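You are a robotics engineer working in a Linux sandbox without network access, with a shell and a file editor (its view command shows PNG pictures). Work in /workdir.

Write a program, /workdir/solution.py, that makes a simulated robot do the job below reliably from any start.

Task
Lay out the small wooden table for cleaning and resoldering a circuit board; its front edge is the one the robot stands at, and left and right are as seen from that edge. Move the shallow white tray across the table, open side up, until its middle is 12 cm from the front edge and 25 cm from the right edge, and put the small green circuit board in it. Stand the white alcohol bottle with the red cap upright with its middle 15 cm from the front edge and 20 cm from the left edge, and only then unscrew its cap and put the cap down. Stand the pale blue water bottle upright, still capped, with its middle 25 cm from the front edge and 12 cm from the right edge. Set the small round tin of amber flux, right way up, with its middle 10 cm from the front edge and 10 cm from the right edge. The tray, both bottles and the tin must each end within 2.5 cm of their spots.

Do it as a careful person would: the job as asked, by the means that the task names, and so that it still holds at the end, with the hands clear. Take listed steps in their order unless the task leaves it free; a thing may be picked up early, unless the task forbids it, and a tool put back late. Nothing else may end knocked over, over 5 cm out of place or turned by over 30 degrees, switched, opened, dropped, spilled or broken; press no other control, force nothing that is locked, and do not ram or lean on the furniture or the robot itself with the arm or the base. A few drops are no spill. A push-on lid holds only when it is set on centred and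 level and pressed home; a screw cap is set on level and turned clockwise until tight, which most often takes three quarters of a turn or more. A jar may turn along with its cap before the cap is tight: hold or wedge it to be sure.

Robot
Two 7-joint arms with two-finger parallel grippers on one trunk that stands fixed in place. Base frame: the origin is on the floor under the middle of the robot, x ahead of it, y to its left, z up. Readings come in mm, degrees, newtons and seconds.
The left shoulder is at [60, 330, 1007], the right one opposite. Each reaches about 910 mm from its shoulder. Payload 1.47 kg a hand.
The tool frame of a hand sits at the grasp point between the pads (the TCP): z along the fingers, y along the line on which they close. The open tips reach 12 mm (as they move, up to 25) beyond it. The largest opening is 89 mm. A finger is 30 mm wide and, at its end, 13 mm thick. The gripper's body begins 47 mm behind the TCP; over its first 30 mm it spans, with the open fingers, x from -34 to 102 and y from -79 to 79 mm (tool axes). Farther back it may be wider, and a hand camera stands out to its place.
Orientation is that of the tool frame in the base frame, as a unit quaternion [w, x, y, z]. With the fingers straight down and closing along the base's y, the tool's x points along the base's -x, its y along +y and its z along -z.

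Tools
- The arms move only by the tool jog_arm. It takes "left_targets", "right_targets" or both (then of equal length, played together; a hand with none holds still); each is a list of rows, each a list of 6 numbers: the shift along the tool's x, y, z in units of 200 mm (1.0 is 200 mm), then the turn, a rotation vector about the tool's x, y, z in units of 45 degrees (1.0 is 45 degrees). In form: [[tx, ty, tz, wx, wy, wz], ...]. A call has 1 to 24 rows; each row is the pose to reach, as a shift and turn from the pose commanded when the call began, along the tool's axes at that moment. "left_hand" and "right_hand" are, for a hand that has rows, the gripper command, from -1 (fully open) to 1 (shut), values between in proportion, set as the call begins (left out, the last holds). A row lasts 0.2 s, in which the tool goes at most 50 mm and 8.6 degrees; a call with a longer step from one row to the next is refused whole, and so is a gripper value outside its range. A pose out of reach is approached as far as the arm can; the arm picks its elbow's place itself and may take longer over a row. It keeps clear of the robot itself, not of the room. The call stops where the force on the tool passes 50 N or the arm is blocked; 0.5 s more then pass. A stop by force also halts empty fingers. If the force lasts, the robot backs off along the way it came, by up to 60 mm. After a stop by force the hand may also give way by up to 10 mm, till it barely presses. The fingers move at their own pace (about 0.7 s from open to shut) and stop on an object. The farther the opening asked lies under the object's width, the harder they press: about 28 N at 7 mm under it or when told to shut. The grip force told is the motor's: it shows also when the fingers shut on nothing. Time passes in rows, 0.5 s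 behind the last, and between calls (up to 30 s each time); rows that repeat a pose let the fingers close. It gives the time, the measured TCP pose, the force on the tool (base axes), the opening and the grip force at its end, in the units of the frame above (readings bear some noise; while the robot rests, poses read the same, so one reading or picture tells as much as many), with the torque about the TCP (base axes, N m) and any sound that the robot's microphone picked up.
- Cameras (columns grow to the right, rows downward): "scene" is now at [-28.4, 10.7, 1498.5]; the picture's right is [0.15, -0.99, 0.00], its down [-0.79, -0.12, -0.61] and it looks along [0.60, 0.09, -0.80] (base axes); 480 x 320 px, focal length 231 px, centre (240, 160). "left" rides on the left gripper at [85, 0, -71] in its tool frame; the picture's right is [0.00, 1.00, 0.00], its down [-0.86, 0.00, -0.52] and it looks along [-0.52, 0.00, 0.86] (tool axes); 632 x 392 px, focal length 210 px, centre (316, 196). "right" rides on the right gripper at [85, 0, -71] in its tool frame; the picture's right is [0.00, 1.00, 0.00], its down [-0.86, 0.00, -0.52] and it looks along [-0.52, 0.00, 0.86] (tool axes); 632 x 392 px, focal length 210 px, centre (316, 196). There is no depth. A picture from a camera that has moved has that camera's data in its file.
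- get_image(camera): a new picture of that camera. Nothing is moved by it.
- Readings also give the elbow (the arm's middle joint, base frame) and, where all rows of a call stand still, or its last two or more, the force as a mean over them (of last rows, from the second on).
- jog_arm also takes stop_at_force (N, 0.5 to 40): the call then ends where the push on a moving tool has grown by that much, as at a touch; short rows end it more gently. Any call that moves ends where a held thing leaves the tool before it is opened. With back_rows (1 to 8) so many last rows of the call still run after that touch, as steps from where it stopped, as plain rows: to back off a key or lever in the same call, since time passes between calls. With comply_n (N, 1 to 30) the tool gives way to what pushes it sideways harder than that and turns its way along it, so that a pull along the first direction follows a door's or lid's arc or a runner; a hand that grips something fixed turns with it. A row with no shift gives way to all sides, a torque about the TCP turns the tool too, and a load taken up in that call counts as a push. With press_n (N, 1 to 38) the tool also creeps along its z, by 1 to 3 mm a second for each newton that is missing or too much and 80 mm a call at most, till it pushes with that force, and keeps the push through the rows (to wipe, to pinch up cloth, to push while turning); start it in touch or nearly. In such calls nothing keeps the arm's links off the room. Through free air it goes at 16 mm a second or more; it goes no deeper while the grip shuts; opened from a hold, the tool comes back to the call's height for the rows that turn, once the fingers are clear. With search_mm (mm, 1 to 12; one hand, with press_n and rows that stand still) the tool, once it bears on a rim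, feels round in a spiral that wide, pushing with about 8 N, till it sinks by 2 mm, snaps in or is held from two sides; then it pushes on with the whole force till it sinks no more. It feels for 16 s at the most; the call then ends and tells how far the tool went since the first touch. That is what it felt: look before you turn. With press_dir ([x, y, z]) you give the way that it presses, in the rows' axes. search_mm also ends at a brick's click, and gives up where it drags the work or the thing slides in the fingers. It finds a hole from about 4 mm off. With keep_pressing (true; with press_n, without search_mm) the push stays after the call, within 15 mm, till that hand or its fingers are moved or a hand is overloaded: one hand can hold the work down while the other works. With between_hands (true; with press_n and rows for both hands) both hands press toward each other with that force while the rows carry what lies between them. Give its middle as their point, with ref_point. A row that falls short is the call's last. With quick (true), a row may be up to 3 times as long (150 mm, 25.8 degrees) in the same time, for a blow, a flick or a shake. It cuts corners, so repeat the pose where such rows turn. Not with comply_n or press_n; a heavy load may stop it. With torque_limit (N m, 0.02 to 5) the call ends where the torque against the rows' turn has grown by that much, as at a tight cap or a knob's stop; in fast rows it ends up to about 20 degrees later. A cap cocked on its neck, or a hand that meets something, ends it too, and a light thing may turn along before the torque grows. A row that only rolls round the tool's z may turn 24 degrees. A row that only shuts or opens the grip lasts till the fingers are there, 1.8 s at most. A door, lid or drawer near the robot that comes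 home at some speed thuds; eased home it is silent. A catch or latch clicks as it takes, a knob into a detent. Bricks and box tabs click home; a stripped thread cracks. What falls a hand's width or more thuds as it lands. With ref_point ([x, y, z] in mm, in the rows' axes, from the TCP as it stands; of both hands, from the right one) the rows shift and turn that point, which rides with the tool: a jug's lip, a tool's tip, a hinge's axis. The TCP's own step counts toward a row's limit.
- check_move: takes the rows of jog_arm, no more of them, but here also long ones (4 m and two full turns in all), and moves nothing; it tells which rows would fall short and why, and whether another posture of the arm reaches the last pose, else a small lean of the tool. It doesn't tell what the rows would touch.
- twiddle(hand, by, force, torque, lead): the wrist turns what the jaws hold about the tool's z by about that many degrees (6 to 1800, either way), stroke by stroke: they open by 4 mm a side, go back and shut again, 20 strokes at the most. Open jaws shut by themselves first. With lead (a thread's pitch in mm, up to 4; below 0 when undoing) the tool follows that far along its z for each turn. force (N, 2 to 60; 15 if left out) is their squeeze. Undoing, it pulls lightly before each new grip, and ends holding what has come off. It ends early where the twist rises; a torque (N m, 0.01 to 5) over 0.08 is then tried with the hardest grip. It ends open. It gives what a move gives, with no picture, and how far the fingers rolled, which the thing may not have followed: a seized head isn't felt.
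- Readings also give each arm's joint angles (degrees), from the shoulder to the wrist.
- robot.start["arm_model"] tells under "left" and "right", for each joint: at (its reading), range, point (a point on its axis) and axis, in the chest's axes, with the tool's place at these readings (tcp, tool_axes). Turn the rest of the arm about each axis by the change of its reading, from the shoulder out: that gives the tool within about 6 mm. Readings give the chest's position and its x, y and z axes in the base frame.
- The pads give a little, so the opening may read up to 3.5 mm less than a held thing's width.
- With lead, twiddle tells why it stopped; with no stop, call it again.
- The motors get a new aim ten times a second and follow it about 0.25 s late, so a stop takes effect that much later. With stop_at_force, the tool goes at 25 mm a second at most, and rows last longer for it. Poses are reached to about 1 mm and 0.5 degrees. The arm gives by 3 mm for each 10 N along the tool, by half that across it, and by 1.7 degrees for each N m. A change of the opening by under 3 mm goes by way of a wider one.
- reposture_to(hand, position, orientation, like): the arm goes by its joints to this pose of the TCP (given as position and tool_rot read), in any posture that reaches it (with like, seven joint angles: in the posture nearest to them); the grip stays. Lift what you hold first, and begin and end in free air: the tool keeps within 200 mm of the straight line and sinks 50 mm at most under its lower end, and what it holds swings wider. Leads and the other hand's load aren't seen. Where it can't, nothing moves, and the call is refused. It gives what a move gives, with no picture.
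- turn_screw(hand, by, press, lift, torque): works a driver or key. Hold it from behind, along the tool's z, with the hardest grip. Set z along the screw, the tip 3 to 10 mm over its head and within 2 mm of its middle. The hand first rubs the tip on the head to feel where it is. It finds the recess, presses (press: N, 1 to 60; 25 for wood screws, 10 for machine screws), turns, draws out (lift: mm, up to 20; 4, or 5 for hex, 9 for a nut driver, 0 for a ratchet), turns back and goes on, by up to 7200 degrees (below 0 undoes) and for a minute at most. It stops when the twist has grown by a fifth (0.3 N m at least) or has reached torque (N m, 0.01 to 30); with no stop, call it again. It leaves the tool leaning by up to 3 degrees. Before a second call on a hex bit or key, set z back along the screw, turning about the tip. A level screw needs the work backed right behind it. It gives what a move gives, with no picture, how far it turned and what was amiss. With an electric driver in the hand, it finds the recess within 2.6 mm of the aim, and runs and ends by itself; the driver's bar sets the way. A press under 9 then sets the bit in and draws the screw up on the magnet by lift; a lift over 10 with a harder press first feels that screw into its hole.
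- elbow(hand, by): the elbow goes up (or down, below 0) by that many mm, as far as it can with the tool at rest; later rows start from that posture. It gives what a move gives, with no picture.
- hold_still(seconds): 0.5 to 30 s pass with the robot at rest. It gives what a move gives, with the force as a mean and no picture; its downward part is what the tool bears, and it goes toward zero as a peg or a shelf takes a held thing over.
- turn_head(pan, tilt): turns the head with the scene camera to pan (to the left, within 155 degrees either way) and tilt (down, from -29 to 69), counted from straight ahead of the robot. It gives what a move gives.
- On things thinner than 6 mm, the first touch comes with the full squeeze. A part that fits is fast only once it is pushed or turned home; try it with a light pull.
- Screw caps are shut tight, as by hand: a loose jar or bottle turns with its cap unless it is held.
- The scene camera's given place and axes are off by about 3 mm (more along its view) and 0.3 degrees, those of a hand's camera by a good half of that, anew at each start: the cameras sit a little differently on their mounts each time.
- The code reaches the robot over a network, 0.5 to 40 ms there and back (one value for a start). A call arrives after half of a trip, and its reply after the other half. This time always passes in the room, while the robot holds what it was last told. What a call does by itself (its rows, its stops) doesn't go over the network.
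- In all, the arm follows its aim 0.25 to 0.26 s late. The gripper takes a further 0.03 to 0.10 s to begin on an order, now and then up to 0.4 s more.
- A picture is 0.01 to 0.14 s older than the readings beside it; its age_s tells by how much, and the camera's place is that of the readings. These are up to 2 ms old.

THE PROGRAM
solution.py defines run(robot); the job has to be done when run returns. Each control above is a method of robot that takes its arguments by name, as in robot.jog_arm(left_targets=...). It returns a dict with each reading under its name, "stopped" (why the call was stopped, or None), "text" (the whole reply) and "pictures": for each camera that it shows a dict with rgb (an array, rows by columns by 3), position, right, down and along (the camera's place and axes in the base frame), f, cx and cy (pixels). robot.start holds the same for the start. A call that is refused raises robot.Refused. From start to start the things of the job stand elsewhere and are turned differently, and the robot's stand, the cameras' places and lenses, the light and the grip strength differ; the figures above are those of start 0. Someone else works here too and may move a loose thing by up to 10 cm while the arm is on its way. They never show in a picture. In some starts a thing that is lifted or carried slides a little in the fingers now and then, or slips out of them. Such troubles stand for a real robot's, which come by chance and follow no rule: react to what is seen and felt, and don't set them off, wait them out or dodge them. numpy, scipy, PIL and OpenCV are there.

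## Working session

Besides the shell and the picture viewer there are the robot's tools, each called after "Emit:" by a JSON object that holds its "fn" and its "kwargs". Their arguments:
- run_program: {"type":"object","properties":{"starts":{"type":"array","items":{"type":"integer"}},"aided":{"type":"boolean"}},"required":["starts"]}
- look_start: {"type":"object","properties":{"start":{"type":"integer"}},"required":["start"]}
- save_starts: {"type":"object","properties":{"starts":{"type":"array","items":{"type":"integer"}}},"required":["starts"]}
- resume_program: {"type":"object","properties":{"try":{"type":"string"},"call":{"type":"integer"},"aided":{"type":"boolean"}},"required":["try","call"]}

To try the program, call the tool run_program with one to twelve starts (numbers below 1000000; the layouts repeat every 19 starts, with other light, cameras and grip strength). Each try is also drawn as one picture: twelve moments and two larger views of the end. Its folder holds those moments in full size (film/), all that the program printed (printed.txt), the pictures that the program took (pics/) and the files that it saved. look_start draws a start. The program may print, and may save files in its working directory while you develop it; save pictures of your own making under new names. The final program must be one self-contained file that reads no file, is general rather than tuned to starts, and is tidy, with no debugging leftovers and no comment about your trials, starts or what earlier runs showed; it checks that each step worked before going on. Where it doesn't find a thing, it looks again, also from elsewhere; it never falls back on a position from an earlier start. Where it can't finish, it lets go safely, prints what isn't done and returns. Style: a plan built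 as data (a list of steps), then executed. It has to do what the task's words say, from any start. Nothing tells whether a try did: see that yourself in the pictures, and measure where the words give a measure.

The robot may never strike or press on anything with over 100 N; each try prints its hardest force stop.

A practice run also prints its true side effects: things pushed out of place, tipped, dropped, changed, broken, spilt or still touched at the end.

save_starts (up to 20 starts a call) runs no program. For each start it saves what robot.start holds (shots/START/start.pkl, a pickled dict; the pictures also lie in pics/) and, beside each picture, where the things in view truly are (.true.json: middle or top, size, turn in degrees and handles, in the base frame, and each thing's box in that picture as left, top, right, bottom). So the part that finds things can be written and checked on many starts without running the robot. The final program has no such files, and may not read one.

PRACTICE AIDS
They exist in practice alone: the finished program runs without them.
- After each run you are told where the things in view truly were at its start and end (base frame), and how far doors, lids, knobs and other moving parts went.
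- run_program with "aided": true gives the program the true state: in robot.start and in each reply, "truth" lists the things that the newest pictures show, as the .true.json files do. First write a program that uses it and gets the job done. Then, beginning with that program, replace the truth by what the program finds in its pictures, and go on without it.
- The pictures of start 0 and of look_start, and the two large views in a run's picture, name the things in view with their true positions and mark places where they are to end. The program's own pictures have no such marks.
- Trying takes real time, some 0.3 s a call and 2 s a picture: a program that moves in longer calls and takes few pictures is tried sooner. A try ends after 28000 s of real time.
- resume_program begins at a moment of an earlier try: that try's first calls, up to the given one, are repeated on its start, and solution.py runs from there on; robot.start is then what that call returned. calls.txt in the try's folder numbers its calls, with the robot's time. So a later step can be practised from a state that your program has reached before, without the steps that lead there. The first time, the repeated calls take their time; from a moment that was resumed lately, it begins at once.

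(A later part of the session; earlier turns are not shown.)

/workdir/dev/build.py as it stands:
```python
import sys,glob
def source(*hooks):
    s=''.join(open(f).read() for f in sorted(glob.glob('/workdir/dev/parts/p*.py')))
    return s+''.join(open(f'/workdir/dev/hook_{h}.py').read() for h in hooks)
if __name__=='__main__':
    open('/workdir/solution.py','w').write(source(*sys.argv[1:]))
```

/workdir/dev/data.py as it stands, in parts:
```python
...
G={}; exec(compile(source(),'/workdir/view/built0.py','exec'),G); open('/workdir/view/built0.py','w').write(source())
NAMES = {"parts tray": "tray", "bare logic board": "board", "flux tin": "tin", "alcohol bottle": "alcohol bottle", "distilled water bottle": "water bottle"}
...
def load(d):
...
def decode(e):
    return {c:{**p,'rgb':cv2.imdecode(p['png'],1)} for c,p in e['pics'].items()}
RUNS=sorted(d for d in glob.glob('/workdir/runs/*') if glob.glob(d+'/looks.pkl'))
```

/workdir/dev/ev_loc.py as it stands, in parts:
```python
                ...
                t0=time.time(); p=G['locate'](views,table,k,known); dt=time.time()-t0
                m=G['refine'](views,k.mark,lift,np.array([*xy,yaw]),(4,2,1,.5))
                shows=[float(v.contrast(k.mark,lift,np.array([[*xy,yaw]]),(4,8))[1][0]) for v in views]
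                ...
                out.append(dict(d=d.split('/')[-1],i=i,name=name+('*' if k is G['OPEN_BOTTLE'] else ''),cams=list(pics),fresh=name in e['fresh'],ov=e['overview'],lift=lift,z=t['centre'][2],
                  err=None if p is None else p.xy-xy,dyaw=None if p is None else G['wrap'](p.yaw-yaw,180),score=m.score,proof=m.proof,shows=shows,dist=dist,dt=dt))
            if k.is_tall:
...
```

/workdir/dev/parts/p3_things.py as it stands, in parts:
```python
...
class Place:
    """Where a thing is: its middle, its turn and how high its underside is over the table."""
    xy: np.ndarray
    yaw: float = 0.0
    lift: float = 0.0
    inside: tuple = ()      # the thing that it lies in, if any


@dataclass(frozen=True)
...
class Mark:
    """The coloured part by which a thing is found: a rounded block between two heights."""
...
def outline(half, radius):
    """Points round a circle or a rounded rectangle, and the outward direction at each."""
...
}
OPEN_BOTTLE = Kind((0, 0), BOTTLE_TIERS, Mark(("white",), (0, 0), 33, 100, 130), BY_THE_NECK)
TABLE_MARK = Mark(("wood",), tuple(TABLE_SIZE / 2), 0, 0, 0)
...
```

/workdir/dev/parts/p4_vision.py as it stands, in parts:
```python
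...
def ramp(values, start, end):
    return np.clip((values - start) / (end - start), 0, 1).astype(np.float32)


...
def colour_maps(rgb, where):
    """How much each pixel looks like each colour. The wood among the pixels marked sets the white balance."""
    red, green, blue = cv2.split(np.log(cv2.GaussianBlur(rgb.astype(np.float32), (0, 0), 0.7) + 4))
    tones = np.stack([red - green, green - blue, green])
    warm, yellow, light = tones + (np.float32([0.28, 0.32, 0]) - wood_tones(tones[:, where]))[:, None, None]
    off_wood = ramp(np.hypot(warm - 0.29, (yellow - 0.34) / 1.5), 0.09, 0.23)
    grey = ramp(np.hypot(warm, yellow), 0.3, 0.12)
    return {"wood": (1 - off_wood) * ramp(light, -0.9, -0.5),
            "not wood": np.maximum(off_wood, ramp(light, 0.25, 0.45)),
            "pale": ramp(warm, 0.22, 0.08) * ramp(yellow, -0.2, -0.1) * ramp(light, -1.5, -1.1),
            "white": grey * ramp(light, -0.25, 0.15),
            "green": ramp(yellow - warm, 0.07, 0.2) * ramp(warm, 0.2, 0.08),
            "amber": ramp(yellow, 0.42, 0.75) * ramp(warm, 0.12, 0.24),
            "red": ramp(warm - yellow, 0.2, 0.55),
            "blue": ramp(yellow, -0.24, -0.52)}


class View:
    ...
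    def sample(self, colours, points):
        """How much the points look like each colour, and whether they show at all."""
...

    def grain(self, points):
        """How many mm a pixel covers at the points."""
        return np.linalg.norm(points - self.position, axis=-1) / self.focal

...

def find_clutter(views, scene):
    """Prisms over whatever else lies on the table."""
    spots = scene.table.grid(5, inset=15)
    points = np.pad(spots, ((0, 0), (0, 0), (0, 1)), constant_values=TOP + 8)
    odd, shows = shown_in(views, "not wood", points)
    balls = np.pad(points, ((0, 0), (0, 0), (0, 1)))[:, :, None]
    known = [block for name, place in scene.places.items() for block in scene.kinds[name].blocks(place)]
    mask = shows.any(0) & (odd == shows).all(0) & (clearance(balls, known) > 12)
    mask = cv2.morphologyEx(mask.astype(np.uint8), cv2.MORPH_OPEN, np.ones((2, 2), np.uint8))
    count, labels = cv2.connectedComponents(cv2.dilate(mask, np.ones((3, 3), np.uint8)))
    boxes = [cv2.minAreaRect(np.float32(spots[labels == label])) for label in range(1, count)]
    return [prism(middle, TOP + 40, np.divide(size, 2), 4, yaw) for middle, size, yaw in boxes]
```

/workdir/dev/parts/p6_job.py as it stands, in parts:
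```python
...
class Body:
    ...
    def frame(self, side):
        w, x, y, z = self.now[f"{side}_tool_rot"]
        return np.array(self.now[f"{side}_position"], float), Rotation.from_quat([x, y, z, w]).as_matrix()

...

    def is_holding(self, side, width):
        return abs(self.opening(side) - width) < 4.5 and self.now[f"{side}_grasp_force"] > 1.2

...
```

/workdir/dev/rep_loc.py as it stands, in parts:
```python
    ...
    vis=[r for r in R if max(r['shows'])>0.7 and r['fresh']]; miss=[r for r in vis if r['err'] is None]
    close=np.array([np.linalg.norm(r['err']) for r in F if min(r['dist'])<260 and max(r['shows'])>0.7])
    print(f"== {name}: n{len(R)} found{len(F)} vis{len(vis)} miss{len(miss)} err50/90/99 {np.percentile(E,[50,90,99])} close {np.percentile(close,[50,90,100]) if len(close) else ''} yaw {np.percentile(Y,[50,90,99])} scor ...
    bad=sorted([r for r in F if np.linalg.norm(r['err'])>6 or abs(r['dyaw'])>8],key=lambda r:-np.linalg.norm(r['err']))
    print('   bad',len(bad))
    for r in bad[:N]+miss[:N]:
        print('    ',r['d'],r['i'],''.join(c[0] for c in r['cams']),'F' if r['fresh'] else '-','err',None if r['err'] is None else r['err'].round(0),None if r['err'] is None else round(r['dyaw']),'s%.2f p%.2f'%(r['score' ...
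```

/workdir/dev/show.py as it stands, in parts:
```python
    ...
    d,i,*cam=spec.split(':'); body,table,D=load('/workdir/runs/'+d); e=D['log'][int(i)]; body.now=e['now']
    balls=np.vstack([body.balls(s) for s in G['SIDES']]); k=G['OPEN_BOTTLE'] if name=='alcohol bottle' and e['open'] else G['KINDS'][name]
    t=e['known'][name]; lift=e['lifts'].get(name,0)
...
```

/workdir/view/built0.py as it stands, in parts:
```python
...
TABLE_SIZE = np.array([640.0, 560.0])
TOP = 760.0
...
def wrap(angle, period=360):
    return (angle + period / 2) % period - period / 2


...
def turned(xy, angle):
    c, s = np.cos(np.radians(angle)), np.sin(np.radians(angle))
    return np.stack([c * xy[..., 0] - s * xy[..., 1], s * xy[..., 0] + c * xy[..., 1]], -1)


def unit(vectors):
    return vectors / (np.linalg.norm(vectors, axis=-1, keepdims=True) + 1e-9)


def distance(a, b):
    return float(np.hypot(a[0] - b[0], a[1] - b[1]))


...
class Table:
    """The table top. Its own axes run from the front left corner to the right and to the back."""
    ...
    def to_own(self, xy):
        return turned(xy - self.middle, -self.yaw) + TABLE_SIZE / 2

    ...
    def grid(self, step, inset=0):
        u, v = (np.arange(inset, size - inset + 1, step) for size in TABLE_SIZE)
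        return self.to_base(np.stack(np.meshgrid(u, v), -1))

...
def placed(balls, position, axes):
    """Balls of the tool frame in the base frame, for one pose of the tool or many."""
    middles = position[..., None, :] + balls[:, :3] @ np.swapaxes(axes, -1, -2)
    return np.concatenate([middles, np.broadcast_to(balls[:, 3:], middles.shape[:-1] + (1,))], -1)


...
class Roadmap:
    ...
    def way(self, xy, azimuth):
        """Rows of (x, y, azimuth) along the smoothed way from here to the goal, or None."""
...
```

View /workdir/view/t1.png

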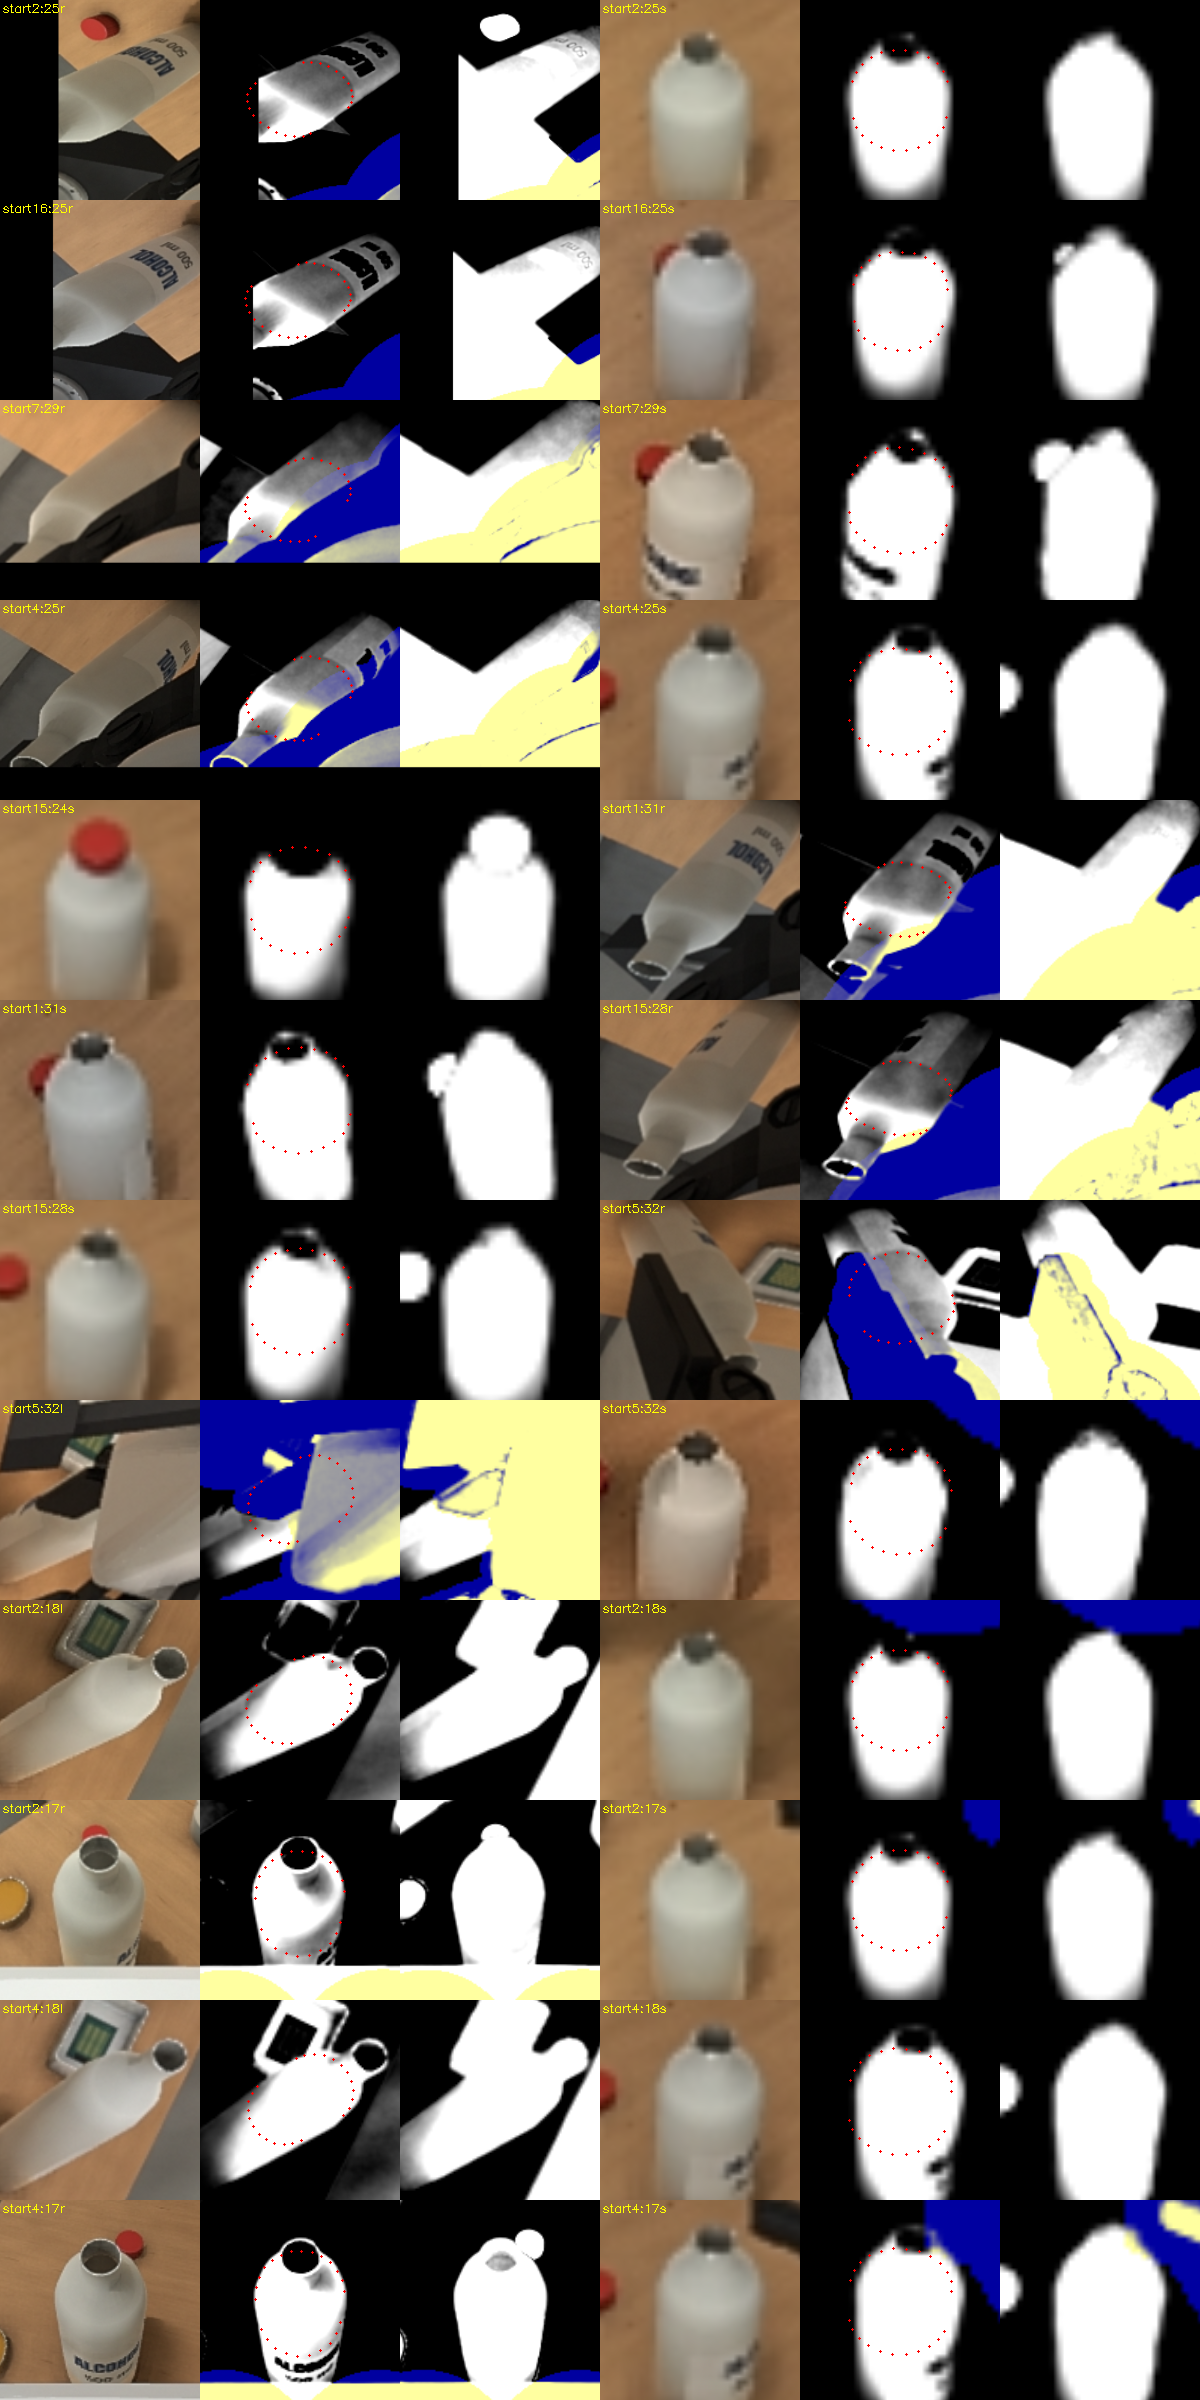

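View /workdir/view/t2.png

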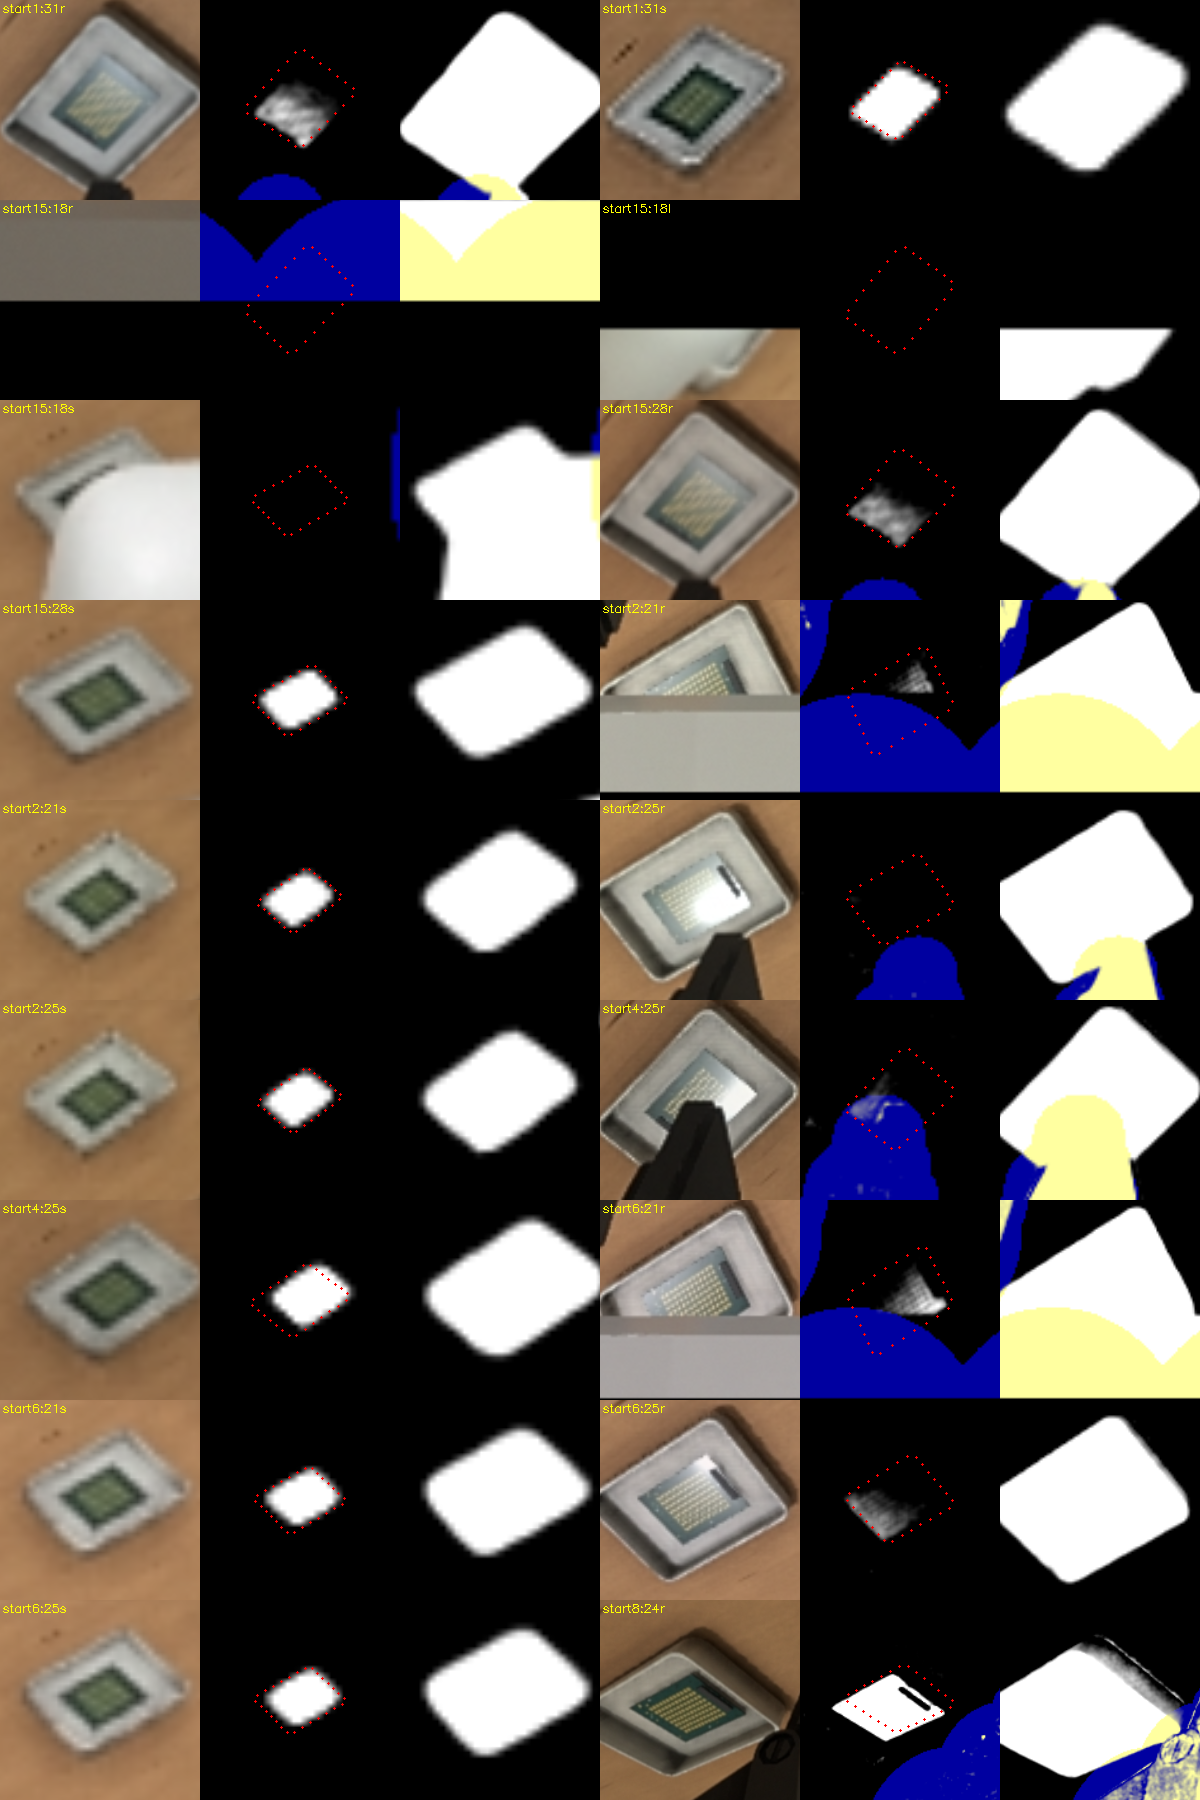

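```bash
cd /workdir/dev; export OMP_NUM_THREADS=1 OPENBLAS_NUM_THREADS=1; python3 - <<'E'
f='parts/p4_vision.py'; s=open(f).read()
a=s.index('    def grain'); b=s.index('def find_clutter')
s=s[:a]+'''    def doubt(self, points):
        """How far off a place may be that is judged from this picture and its known height."""
        offsets = points - self.position
        return 1 + 0.005 * (offsets ** 2).sum(-1) / np.maximum(-offsets[..., 2], 6)

    def contrast(self, mark, lift, guesses, depths):
        """For each colour and each guess of (x, y, yaw): the step in colour along the mark's outline, and how
        much of the outline shows."""
        rim, normals = (turned(part, guesses[:, 2:]) for part in outline(mark.half, mark.radius))
        rim = rim + guesses[:, None, :2]
        away = np.clip(2.5 * (unit(rim - self.position[:2]) * normals).sum(-1), -1, 1)
        points = np.dstack([rim, TOP + lift + (mark.high + mark.low + away * (mark.high - mark.low)) / 2])
        rays, normals = points - self.position, np.dstack([normals, away / 2])
        pixel = np.linalg.norm(rays, axis=-1) / self.focal
        outward = unit(normals - unit(rays) * (unit(rays) * normals).sum(-1, keepdims=True))
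        steps = np.hypot(np.reshape(depths, (-1, 1, 1)), pixel)[..., None] * outward
        inner, inner_shows = self.sample(mark.colours, points - steps)
        outer, outer_shows = self.sample(mark.colours, points + steps)
        shows = inner_shows & outer_shows
        return ((inner - outer) * shows).mean((1, 3)), shows.mean((0, 2))


def scores(views, mark, lift, guesses, depths):
    """How well each guess fits the pictures together, the nearer and steeper ones counting for more."""
    total = weight = 0
    for view in views:
        steps, shows = view.contrast(mark, lift, guesses, depths)
        trust = 1 / view.doubt(np.c_[guesses[:, :2], np.full(len(guesses), TOP + lift + mark.high)])
        total, weight = total + trust * steps.max(0), weight + trust * (shows + 0.05)
    return total / weight


def refine(views, mark, lift, guess, sizes):
    """The best fit near a guess, in ever finer steps."""
    spin = np.degrees(1 / max(mark.half)) if any(mark.half) else 0
    moves = np.array(list(product(range(-2, 3), range(-2, 3), range(-2, 3) if spin else [0])))
    for size in sizes:
        guesses = guess + size * moves * (1, 1, spin)
        fits = scores(views, mark, lift, guesses, (size, 2.2 * size))
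        guess = guesses[np.argmax(fits - 0.002 * np.linalg.norm(moves, axis=1))]
    return guess


def search(views, mark, lift, spots, yaws, depth):
    """The guess among the spots and turns that fits the mark's own colour best."""
    guesses = np.array([(*xy, yaw) for xy in spots for yaw in yaws])
    return guesses[np.argmax(scores(views, replace(mark, colours=mark.colours[:1]), lift, guesses, (depth,)))]


def shown_in(views, colour, xy, height):
    """For each picture and point: whether it shows there in this colour, and whether it shows at all."""
    points = np.concatenate([xy, np.broadcast_to(TOP + height, xy.shape[:-1])[..., None]], -1)
    likeness, shows = map(np.array, zip(*(view.sample([colour], points) for view in views)))
    return (likeness[:, 0] > 0.5) & shows, shows


def find_table(views):
    """The table, or None. Its front edge is the long one that is nearer to the robot."""
    spots = np.mgrid[-300:1400:20, -1200:1200:20].reshape(2, -1).T
    wooden, shows = shown_in(views, "wood", spots, 0)
    spots = spots[shows.any(0) & (wooden == shows).all(0)]
    if len(spots) < 100:
        return None
    middles = np.median(spots, axis=0) + np.mgrid[-210:211:30, -210:211:30].reshape(2, -1).T
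    guess = refine(views, TABLE_MARK, 0, search(views, TABLE_MARK, 0, middles, range(0, 180, 6), 32), (16, 8, 4, 2, 1))
    if scores(views, TABLE_MARK, 0, guess[None], (8, 16))[0] < 0.5:
        return None
    table = Table(guess[:2], guess[2])
    return table if table.to_own(np.zeros(2))[1] < TABLE_SIZE[1] / 2 else replace(table, yaw=table.yaw - 180)


@dataclass(frozen=True)
class Sighting:
    """A mark as one picture shows it."""
    guess: np.ndarray
    score: float        # in the colour that fits best
    proof: float        # in the mark's own colour
    doubt: float


def sightings(views, mark, lift, guess):
    """The mark near a guess, from each picture that shows it."""
    found = []
    for view in views:
        if view.contrast(mark, lift, guess[None], (4,))[1][0] > 0.3:
            fit = refine([view], mark, lift, guess, (4, 2, 1, 0.5))
            steps, shows = (part[..., 0] for part in view.contrast(mark, lift, fit[None], (4, 8)))
            steps = steps / max(shows, 0.75)
            if steps.max() > 0.5:
                doubt = view.doubt(np.array([*fit[:2], TOP + lift + mark.high])) / (shows * steps.max() ** 2)
                found.append(Sighting(fit, steps.max(), steps[0], doubt))
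    return found


def sightings_anywhere(views, table, kind, lift):
    """The mark of a thing wherever on the table it shows best in its own colour."""
    mark, spots = kind.mark, table.grid(7).reshape(-1, 2)
    spots = spots[shown_in(views, mark.colours[0], spots, lift + mark.high)[0].any(0)]
    for height in (35, 70, 105) if kind.is_tall else ():
        spots = spots[~shown_in(views, "wood", spots, height)[0].any(0)]
    if not len(spots):
        return []
    found = sightings(views, mark, lift, search(views, mark, lift, spots, [0] if kind.is_round else range(0, 180, 15), 8))
    return found if any(sighting.proof > 0.6 for sighting in found) else []


def locate(views, table, kind, known):
    """Where a thing is, or None if the pictures don't show; `known` is its last place, if any."""
    lift = known.lift if known else 0.0
    found = sightings(views, kind.mark, lift, np.array([*known.xy, known.yaw])) if known else []
    best = max((sighting.score for sighting in found), default=0)
    if best < 0.8:
        others = sightings_anywhere(views, table, kind, lift)
        found = others if any(sighting.score > best + 0.1 for sighting in others) else found
    if not found:
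        return None
    weights = np.array([sighting.doubt for sighting in found]) ** -2.0
    x, y, yaw = np.average([sighting.guess for sighting in found], axis=0, weights=weights)
    place = Place(np.array([x, y]), yaw, lift, doubt=weights.sum() ** -0.5)
    if known is None:
        return place
    if known.doubt < place.doubt / 1.5 and distance(known.xy, place.xy) < min(1.5 * place.doubt, 25):
        return known
    return replace(place, yaw=known.yaw + wrap(yaw - known.yaw, 180))


'''+s[b:]
s=s.replace('''    points = np.pad(spots, ((0, 0), (0, 0), (0, 1)), constant_values=TOP + 8)
    odd, shows = shown_in(views, "not wood", points)
    balls = np.pad(points, ((0, 0), (0, 0), (0, 1)))[:, :, None]
''','''    odd, shows = shown_in(views, "not wood", spots, 8)
    balls = np.pad(spots, ((0, 0), (0, 0), (0, 2)))[:, :, None] + (0, 0, TOP, 0)
''')
s=s.replace('''"white": grey * ramp(light, -0.25, 0.15),''','''"white": ramp(warm + yellow, 0.48, 0.3) * ramp(warm + yellow, -0.22, -0.1) * ramp(light, -0.5, -0.1),''')
s=s.replace('''    grey = ramp(np.hypot(warm, yellow), 0.3, 0.12)
''','')
open(f,'w').write(s)
f='parts/p3_things.py'; s=open(f).read()
s=s.replace('''    inside: tuple = ()      # the thing that it lies in, if any
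''','''    inside: tuple = ()      # the thing that it lies in, if any
    doubt: float = np.inf   # how far off it may be
''')
s=s.replace('Mark(("white",), (0, 0), 33, 100, 130)','Mark(("white", "not wood"), (0, 0), 34, 0, 130)')
open(f,'w').write(s)
f='parts/p6_job.py'; s=open(f).read()
s=s.replace('''    def is_holding(self''','''    def screens(self):
        """Balls over all parts of the robot that may get in a camera's way."""
        palm = np.array([(22, y, -56, 10) for y in range(-48, 49, 8)], float)
        parts = []
        for side, arm in self.arms.items():
            balls = self.balls(side)
            parts += [balls, placed(palm, *self.frame(side)), np.linspace(balls[-1], [*arm.shoulder, 80], 4)]
        return np.vstack(parts)

    def is_holding(self''')
open(f,'w').write(s)
for f in ('ev_loc.py','show.py'):
    s=open(f).read()
    s=s.replace("np.vstack([body.balls(s) for s in G['SIDES']])","body.screens()")
    s=s.replace("m=G['refine'](views,k.mark,lift,np.array([*xy,yaw]),(4,2,1,.5))","m=G['sightings'](views,k.mark,lift,np.array([*xy,yaw]))")
    s=s.replace("score=m.score,proof=m.proof","score=max([x.score for x in m],default=0),proof=max([x.proof for x in m],default=0),doubt=p.doubt if p else 0")
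    open(f,'w').write(s)
s=open('rep_loc.py').read()
s=s.replace("if np.linalg.norm(r['err'])>6 or abs(r['dyaw'])>8]","if np.linalg.norm(r['err'])>max(6,min(25,1.5*r['doubt'])) or abs(r['dyaw'])>10]").replace("'s%.2f p%.2f'%(r['score'],r['proof'])","'s%.2f p%.2f d%.1f'%(r['score'],r['proof'],r['doubt'])").replace("if min(r['dist'])<260 and max(r['shows'])>0.7","if r['doubt']<4")
open('rep_loc.py','w').write(s)
E
time (timeout 550 python3 ev_loc.py near 0 & timeout 550 python3 ev_loc.py near 1; wait); python3 rep_loc.py near 6
```

```text
== alcohol bottle: n278 found215 vis198 miss0 err50/90/99 [1.76 4.76 8.85] close [1.59 3.61 5.42] yaw [0. 0. 0.] score5/50 [0.9  0.98 1.  ] dt 0.02
   bad 0
== alcohol bottle*: n136 found82 vis80 miss0 err50/90/99 [ 6.29 11.68 17.98] close [2.74 2.81 2.83] yaw [0. 0. 0.] score5/50 [0.62 0.63 0.79] dt 0.04
   bad 5
     012_start0 25 rs F err [24. -1.] 0 s0.72 p0.62 d9.1 [0. 1.] [423. 829.] lift 0.0 z 846.0
     014_start4 25 rs F err [15. -7.] 0 s0.87 p0.80 d8.6 [0.56 1.  ] [440. 850.] lift 0.0 z 846.0
     014_start4 18 rls F err [11. -8.] 0 s0.85 p0.80 d8.3 [0. 1. 1.] [422. 648. 850.] lift 0.0 z 846.0
     014_start1 25 rls F err [  9. -10.] 0 s0.69 p0.69 d7.3 [0.85 1.   0.08] [273. 647. 850.] lift 0.0 z 846.0
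     014_start6 18 rls F err [10. -4.] 0 s0.93 p0.84 d6.7 [0. 1. 1.] [408. 618. 833.] lift 0.0 z 846.0
== board: n414 found308 vis266 miss2 err50/90/99 [ 2.76  6.52 11.63] close [2.05 4.12 6.68] yaw [0.63 1.96 9.69] score5/50 [0.54 0.81 0.96] dt 0.06
   bad 10
     014_start8 24 r F err [-12.   9.] 0 s0.92 p0.92 d4.1 [1.] [232.] lift 0.0 z 765.0
     014_start16 17 rs F err [ 9. -7.] 10 s0.75 p0.75 d22.2 [0.   0.73] [373. 970.] lift 0.0 z 765.0
     014_start5 34 r F err [-8.  8.] 0 s0.91 p0.91 d4.1 [1.] [231.] lift 0.0 z 765.0
     014_start1 25 rls F err [ 7. -6.] -1 s1.00 p1.00 d5.6 [0.73 0.62 0.  ] [461. 841. 995.] lift 0.0 z 765.0
     014_start2 17 rs F err [ 8. -1.] 13 s0.73 p0.73 d23.2 [0.   0.73] [372. 968.] lift 0.0 z 765.0
     012_start0 15 lrs F err [ 6. -3.] 10 s0.00 p0.00 d52.4 [0.05 0.   0.23] [330. 229. 971.] lift 0.0 z 765.0
     014_start15 18 rls F err None None s0.00 p0.00 d0.0 [0. 0. 1.] [472. 926. 945.] lift 0.0 z 765.0
     012_start15 21 rls F err None None s0.00 p0.00 d0.0 [0. 0. 1.] [473. 927. 944.] lift 0.0 z 765.0
== tin: n414 found325 vis299 miss0 err50/90/99 [2.55 5.02 7.19] close [2.34 4.32 7.25] yaw [0. 0. 0.] score5/50 [0.6  0.85 0.99] dt 0.02
   bad 3
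     012_start0 7 r F err [-8.  3.] 0 s0.98 p0.95 d5.7 [0.85] [280.] lift 0.0 z 767.0
     014_start5 14 rs F err [-5.  6.] 0 s0.98 p0.98 d3.9 [1. 1.] [462. 884.] lift 0.0 z 767.0
     014_start8 2 r F err [-5.  4.] 0 s0.99 p0.97 d3.4 [0.98] [255.] lift 0.0 z 767.0
== tray: n414 found319 vis236 miss0 err50/90/99 [ 2.39  5.43 10.58] close [1.88 3.56 7.43] yaw [0.39 1.26 2.96] score5/50 [0.71 0.85 0.99] dt 0.15
   bad 7
     012_start0 12 ls F err [11. -4.] 0 s0.99 p0.99 d7.7 [0.36 1.  ] [324. 968.] lift 0.0 z 768.0
     012_start0 25 rs F err [11. -4.] 0 s0.99 p0.99 d7.7 [0.3 1. ] [374. 968.] lift 0.0 z 768.0
     014_start8 24 r F err [-8.  9.] 0 s0.87 p0.87 d6.4 [0.75] [231.] lift 0.0 z 768.0
     012_start15 7 r F err [-9. -1.] -1 s0.76 p0.76 d4.4 [0.86] [131.] lift 0.0 z 768.0
     014_start5 15 lrs F err [2. 8.] 0 s0.99 p0.99 d4.2 [0.54 1.   1.  ] [443. 633. 972.] lift 0.0 z 768.0
     014_start8 3 r F err [-2.  7.] -1 s0.87 p0.87 d3.2 [0.75] [119.] lift 24 z 792.0
== water bottle: n414 found213 vis189 miss0 err50/90/99 [ 2.86  9.71 14.73] close [2.19 3.34 5.66] yaw [0. 0. 0.] score5/50 [0.75 0.91 1.  ] dt 0.01
   bad 3
     014_start5 16 l F err [-471.  -65.] 0 s0.00 p0.00 d34.3 [0.] [283.] lift 0.0 z 846.0
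     014_start5 26 l F err [-10.  -1.] 0 s1.00 p1.00 d4.9 [1.] [385.] lift 0.0 z 846.0
     014_start5 25 lrs F err [-10.  -1.] 0 s1.00 p1.00 d4.9 [1. 0. 0.] [ 384.  296. 1018.] lift 0.0 z 846.0
real	3m2.661s
user	5m20.838s
sys	0m5.225s
```

```bash
cd /workdir/dev; export OMP_NUM_THREADS=1 OPENBLAS_NUM_THREADS=1; cat > t2.py <<'E'
from data import *
cases=[]
for d in RUNS:
    body,table,D=load(d)
    for i,e in enumerate(D['log']):
        if not e['open']: continue
        body.now=e['now']; balls=body.screens(); xy=np.array(e['known']['alcohol bottle']['centre'][:2])
        for c,p in decode(e).items():
            v=G['View'](p,balls,table)
            if v.contrast(G['OPEN_BOTTLE'].mark,0,np.array([[*xy,0]]),(4,))[1][0]>0.6:
                v.rays=None; v.maps={k:v.maps[k] for k in('white','not wood','pale')}; cases.append((d[-8:],i,c,v,xy))
print(len(cases))
for cols,r,lo,hi in [(("white","not wood"),34,0,130),(("white","not wood"),34,0,140),(("white","not wood"),33,0,145),(("white","not wood"),33,10,140),(("white",),33,30,140),(("pale",),33,10,140),(("not wood",),34,0,140),(("white","not wood"),33,0,135)]:
    m=G['Mark'](cols,(0,0),r,lo,hi); out={True:[],False:[]}; miss={True:0,False:0}
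    for d,i,c,v,xy in cases:
        s=G['sightings']([v],m,0,np.array([*xy,0]))
        if not s: miss[c=='scene']+=1; continue
        u=G['unit'](xy-v.position[:2]); er=s[0].guess[:2]-xy; out[c=='scene'].append((er@u,er[0]*u[1]-er[1]*u[0],s[0].score,s[0].proof))
    print(cols,r,lo,hi)
    for k in out:
        a=np.array(out[k]); print('    ','scene' if k else 'hand',len(a),'miss',miss[k],'mean',a.mean(0).round(2),'sd',a.std(0).round(2),'max',np.abs(a[:,:2]).max(0).round(0),'min',a[:,2:].min(0).round(2))
E
timeout 500 python3 t2.py
```

```text
157
('white', 'not wood') 34 0 130
     scene 71 miss 0 mean [9.36 0.8  0.8  0.76] sd [3.28 3.22 0.07 0.07] max [15.  7.] min [0.62 0.61]
     hand 72 miss 14 mean [ 7.35 -0.3   0.67  0.65] sd [5.51 1.81 0.11 0.12] max [16.  5.] min [0.54 0.4 ]
('white', 'not wood') 34 0 140
     scene 71 miss 0 mean [9.16 1.6  0.74 0.71] sd [4.55 3.63 0.06 0.08] max [17.  9.] min [0.61 0.52]
     hand 47 miss 39 mean [-1.44  0.21  0.67  0.63] sd [4.84 2.37 0.13 0.14] max [12.  8.] min [0.5 0.4]
('white', 'not wood') 33 0 145
     scene 71 miss 0 mean [6.73 1.86 0.71 0.68] sd [4.79 3.97 0.07 0.09] max [16.  9.] min [0.58 0.48]
     hand 43 miss 43 mean [-3.66  0.11  0.67  0.63] sd [6.33 2.68 0.13 0.14] max [14. 10.] min [0.5  0.45]
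('white', 'not wood') 33 10 140
     scene 71 miss 0 mean [3.76 1.09 0.81 0.75] sd [5.81 3.38 0.06 0.1 ] max [16.  7.] min [0.63 0.42]
     hand 72 miss 14 mean [-0.9  -0.39  0.65  0.63] sd [4.05 2.14 0.12 0.12] max [15.  8.] min [0.5  0.49]
('white',) 33 30 140
     scene 71 miss 0 mean [-7.84  1.08  0.83  0.83] sd [4.93 3.32 0.05 0.05] max [15.  8.] min [0.71 0.71]
     hand 84 miss 2 mean [-0.88 -0.26  0.72  0.72] sd [4.68 1.87 0.1  0.1 ] max [16.  7.] min [0.54 0.54]
('pale',) 33 10 140
     scene 65 miss 6 mean [0.53 1.29 0.72 0.72] sd [4.94 3.39 0.08 0.08] max [15.  7.] min [0.57 0.57]
     hand 35 miss 51 mean [-2.76 -0.43  0.68  0.68] sd [3.31 2.09 0.08 0.08] max [8. 7.] min [0.52 0.52]
('not wood',) 34 0 140
     scene 71 miss 0 mean [6.08 0.96 0.73 0.73] sd [5.31 3.36 0.07 0.07] max [17.  7.] min [0.59 0.59]
     hand 35 miss 51 mean [-2.33  0.01  0.69  0.69] sd [4.29 2.17 0.1  0.1 ] max [10.  7.] min [0.54 0.54]
('white', 'not wood') 33 0 135
     scene 71 miss 0 mean [9.17 1.19 0.79 0.73] sd [3.99 3.25 0.07 0.08] max [16.  8.] min [0.61 0.54]
     hand 71 miss 15 mean [ 3.81 -0.6   0.64  0.61] sd [4.24 2.31 0.12 0.13] max [12.  9.] min [0.5  0.39]
```

```bash
cd /workdir/dev; export OMP_NUM_THREADS=1 OPENBLAS_NUM_THREADS=1; cat > t3.py <<'E'
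from data import *
for d in RUNS:
    body,table,D=load(d); prev=None
    for i,e in enumerate(D['log']):
        if prev:
            for n,t in e['known'].items():
                if n not in prev['known']: continue
                a,b=np.array(prev['known'][n]['centre']),np.array(t['centre'])
                if np.hypot(*(a-b)[:2])>12 and not e['lifts'].get(n) :
                    ds=lambda x,p:[int(np.linalg.norm(np.array(x['now'][s+'_position'])-p)) for s in G['SIDES']]
                    print(d[-11:],i,n,'moved %.0f'%np.hypot(*(a-b)[:2]),'t %.0f->%.0f'%(prev['now']['t'],e['now']['t']),'hand dist',ds(prev,a),ds(e,a),'lifted before' if prev['lifts'].get(n) else '', 'uv',table.to_own(b[:2]).round())
        prev=e
E
timeout 500 python3 t3.py
```

```text
012_start15 11 alcohol bottle moved 28 t 60->70 hand dist [657, 155] [656, 344]  uv [170. 291.]
014_start12 12 alcohol bottle moved 49 t 67->71 hand dist [94, 590] [134, 590] lifted before uv [188. 197.]
014_start15 24 tin moved 73 t 191->203 hand dist [631, 77] [631, 450]  uv [135. 321.]
/014_start5 10 board moved 73 t 51->63 hand dist [712, 81] [712, 395]  uv [246. 124.]
/014_start5 18 alcohol bottle moved 45 t 104->109 hand dist [95, 590] [135, 590] lifted before uv [207. 105.]
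/014_start9 7 board moved 80 t 38->49 hand dist [640, 84] [640, 405]  uv [157.  93.]
```

```bash
cd /workdir; grep -n -E "^ +(6[3-9]|7[0-3])\.[0-9] " runs/014_start12/printed.txt | cut -c1-190; echo; grep -n -E "^ +(10[2-9]|110)\.[0-9] " runs/014_start5/printed.txt | cut -c1-190; echo;  grep -n -E "^ +(19[0-9]|20[0-3])\.[0-9] " runs/014_start15/printed.txt | cut -c1-190; ls runs/014_start12
```

```text
37:    63.4 jog_arm   L [ 47.2 241.  200.4  30.1  -0.2] J[16, -14, 1, 132, 0, 62, 2] w35.0 g28.1 F[0.4, 0.7, -1.7]   r2.2
38:    66.6 jog_arm   L [200.4 149.3 201.9  15.    0.5] J[25, 8, 10, 109, -1, 63, 5] w35.0 g28.0 F[-0.4, 0.5, -1.4]   r8.0
39:    68.3 jog_arm   L [200.4 149.6 181.4  15.   -0.1] J[25, 9, 10, 110, -2, 61, 6] w35.0 g27.9 F[0.1, 0.5, -3.1] {'stop_at_force': 3} stopped in row 2 (left hand): the force on the tool ch
40:    69.4 jog_arm   L [200.2 149.6 181.   15.1   0.1] J[25, 9, 10, 110, -2, 60, 6] w66.8 g0.1 F[-0.5, 1.1, -1.1] {'left_hand': -0.51}  r2.4
41:    70.8 jog_arm   L [199.1 149.6 241.2  15.    0.1] J[25, 6, 10, 104, -1, 70, 5] w66.8 g0.2 F[-0.1, -0.5, 0.4]   r2.7
43:    72.2 reposture L [187.8 196.8 240.7  15.    0.1] J[22, 6, 8, 104, -1, 70, 0] w66.8 g0.1 F[0.2, 0.1, -0.1] dq=7.7  r1.7
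44:    72.9 jog_arm   L [187.2 196.8 240.5  15.    0.1] J[22, 6, 8, 104, -1, 70, 0] w66.8 g0.1 F[0.7, 0.0, 0.7] {'left_hand': -0.51}  r0.9
45:    73.8 jog_arm   L [189.  197.5 240.8  15.    0.1] J[22, 6, 8, 104, -1, 70, 0] w66.8 g0.0 F[-0.2, -0.7, 1.0]   r1.1

66:   104.5 jog_arm   L [199.2 149.4 201.   15.   -0.1] J[22, 8, 13, 108, -2, 64, 6] w34.9 g28.4 F[-0.4, -0.3, -2.7]   r8.1
67:   106.2 jog_arm   L [199.2 149.1 181.3  14.9  -0.1] J[22, 9, 13, 111, -2, 61, 6] w34.9 g27.9 F[-0.3, 0.6, -2.4] {'stop_at_force': 3} stopped in row 2 (left hand): the force on the tool c
68:   107.3 jog_arm   L [199.2 149.  181.   14.9  -0.1] J[22, 9, 13, 111, -2, 61, 6] w66.8 g0.2 F[0.1, -0.4, -0.5] {'left_hand': -0.51}  r2.1
69:   108.7 jog_arm   L [200.2 149.5 241.2  14.9   0. ] J[22, 7, 13, 103, -2, 70, 5] w66.8 g0.1 F[0.2, -0.7, 0.5]   r2.7

91:   190.9 jog_arm   R [ 66.4 297.4  84.3 105.1  -0. ] J[6, 12, 13, 124, -4, 44, 6] w72.3 g0.0 F[0.2, 0.2, -0.9]   r2.1
92:   192.5 jog_arm   R [ 66.2 295.5  48.8 105.1   0.1] J[6, 16, 13, 126, -5, 39, 7] w72.3 g0.0 F[-0.3, -0.1, -1.2]   r1.9
93:   193.9 jog_arm   R [ 66.4 298.3  25.2 105.1  -0.2] J[6, 20, 12, 125, -7, 36, 8] w72.3 g0.0 F[0.3, -0.3, -0.3] {'stop_at_force': 3}  r2.0
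94:   195.0 jog_arm   R [ 66.4 297.9  25.2 105.1  -0.2] J[6, 20, 12, 125, -7, 36, 8] w49.4 g28.2 F[0.1, -0.3, 0.2] {'right_hand': 0.15}  r1.6
95:   196.1 jog_arm   R [ 64.8 297.8  52.3 105.1  -0.2] J[6, 16, 13, 125, -6, 40, 8] w49.4 g28.3 F[-0.3, 0.5, -0.6]   r1.9
96:   198.2 jog_arm   R [202.7 337.5  49.7  87.4   0.2] J[-3, 18, 5, 122, -2, 40, 6] w37.7 g0.1 F[-0.5, -1.4, -0.9]  stopped in row 8 (right hand): the held thing left the tool; the commande
97:   199.3 jog_arm   R [199.4 338.4  49.8  88.1   0.2] J[-3, 18, 5, 122, -2, 40, 6] w72.0 g0.1 F[-0.2, 0.2, -0.1] {'right_hand': -0.62}  r1.4
98:   201.2 jog_arm   R [201.6 338.6 227.5  88.1   0.3] J[-3, 5, 5, 108, 0, 67, 4] w72.0 g0.0 F[1.3, 0.1, 0.1]   r2.7
101:   203.0 reposture R [308.2 229.3 380.3  77.1  35. ] J[-12, -41, -1, 138, -1, 48, 1] w72.0 g0.0 F[0.6, 0.7, 0.7] dq=1.2  r2.2
calls.txt
film
film.png
looks.pkl
pics
printed.txt
solution.py
```

```bash
cd /workdir/dev; export OMP_NUM_THREADS=1 OPENBLAS_NUM_THREADS=1; cat > t4.py <<'E'
from data import *
rows=[]
for d,ii in (('014_start12',(11,12,13)),('014_start5',(17,18,19))):
    body,table,D=load('/workdir/runs/'+d); row=[]
    for i in ii:
        e=D['log'][i]; t=e['known']['alcohol bottle']; print(d,i,e['now']['t'],t['centre'],t['yaw'],t['tilt'],list(e['pics']), 'alcohol bottle' in e['fresh'])
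        row.append(cv2.resize(decode(e)['left']['rgb'][...,::-1],(421,261)))
    rows.append(np.hstack(row))
cv2.imwrite('../view/t1.png',np.vstack(rows))
for d in RUNS:
    body,table,D=load(d); st={NAMES[t['name']]:t for t in D['start']['truth'] if t['name'] in NAMES and 'centre' in t}
    last={n:(np.array(t['centre']),0) for n,t in st.items()}
    for i,e in enumerate(D['log']):
        for n in e['fresh']:
            c=np.array(e['known'][n]['centre'])
            if n in last and np.hypot(*(c-last[n][0])[:2])>12 and not e['lifts'].get(n): print(d[-11:],i,n,int(np.hypot(*(c-last[n][0])[:2])),last[n][1],e['now']['t'])
            last[n]=(c,e['now']['t'])
E
python3 t4.py; grep -h -E "^(set|put|unscrew) " ../runs/01[24]*/printed.txt | sort | uniq -c
```

```text
014_start12 11 66.6 [482.0, 42.0, 867.0] 133.0 1 ['left'] True
014_start12 12 70.8 [506.0, 85.0, 846.0] 134.0 0 ['left', 'scene'] True
014_start12 13 72.9 [506.0, 85.0, 846.0] 134.0 0 ['left', 'right', 'scene'] True
014_start5 17 104.5 [480.0, 43.0, 866.0] -176.0 1 ['left'] True
014_start5 18 108.7 [454.0, 6.0, 846.0] -175.0 0 ['left', 'scene'] True
014_start5 19 115.9 [454.0, 6.0, 846.0] -175.0 0 ['right', 'left', 'scene'] True
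012_start15 11 alcohol bottle 28 59.6 70.2
014_start12 12 alcohol bottle 49 66.6 70.8
014_start15 24 tin 73 190.9 203.0
/014_start5 10 board 73 51.2 62.9
/014_start5 18 alcohol bottle 45 104.5 108.7
/014_start9 7 board 79 37.6 49.1
      1 put the board in the tray: the board slipped out of the fingers
      2 put the board in the tray: the fingers did not get the board
      1 put the board in the tray: the right arm was stopped in row 3 (right hand): the held thing left the tool; the commanded pose is now the measured one
      1 set the alcohol bottle on its spot: the right arm was stopped in row 8 (right hand): the held thing left the tool; the commanded pose is now the measured one
      1 set the tin on its spot: the right arm was stopped in row 4 (right hand): the held thing left the tool; the commanded pose is now the measured one
      1 set the tin on its spot: the right arm was stopped in row 8 (right hand): the held thing left the tool; the commanded pose is now the measured one
      1 unscrew the cap of the alcohol bottle and put it down: there is no room for the cap
      8 unscrew the cap of the alcohol bottle and put it down: there is no room to take the alcohol bottle
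```

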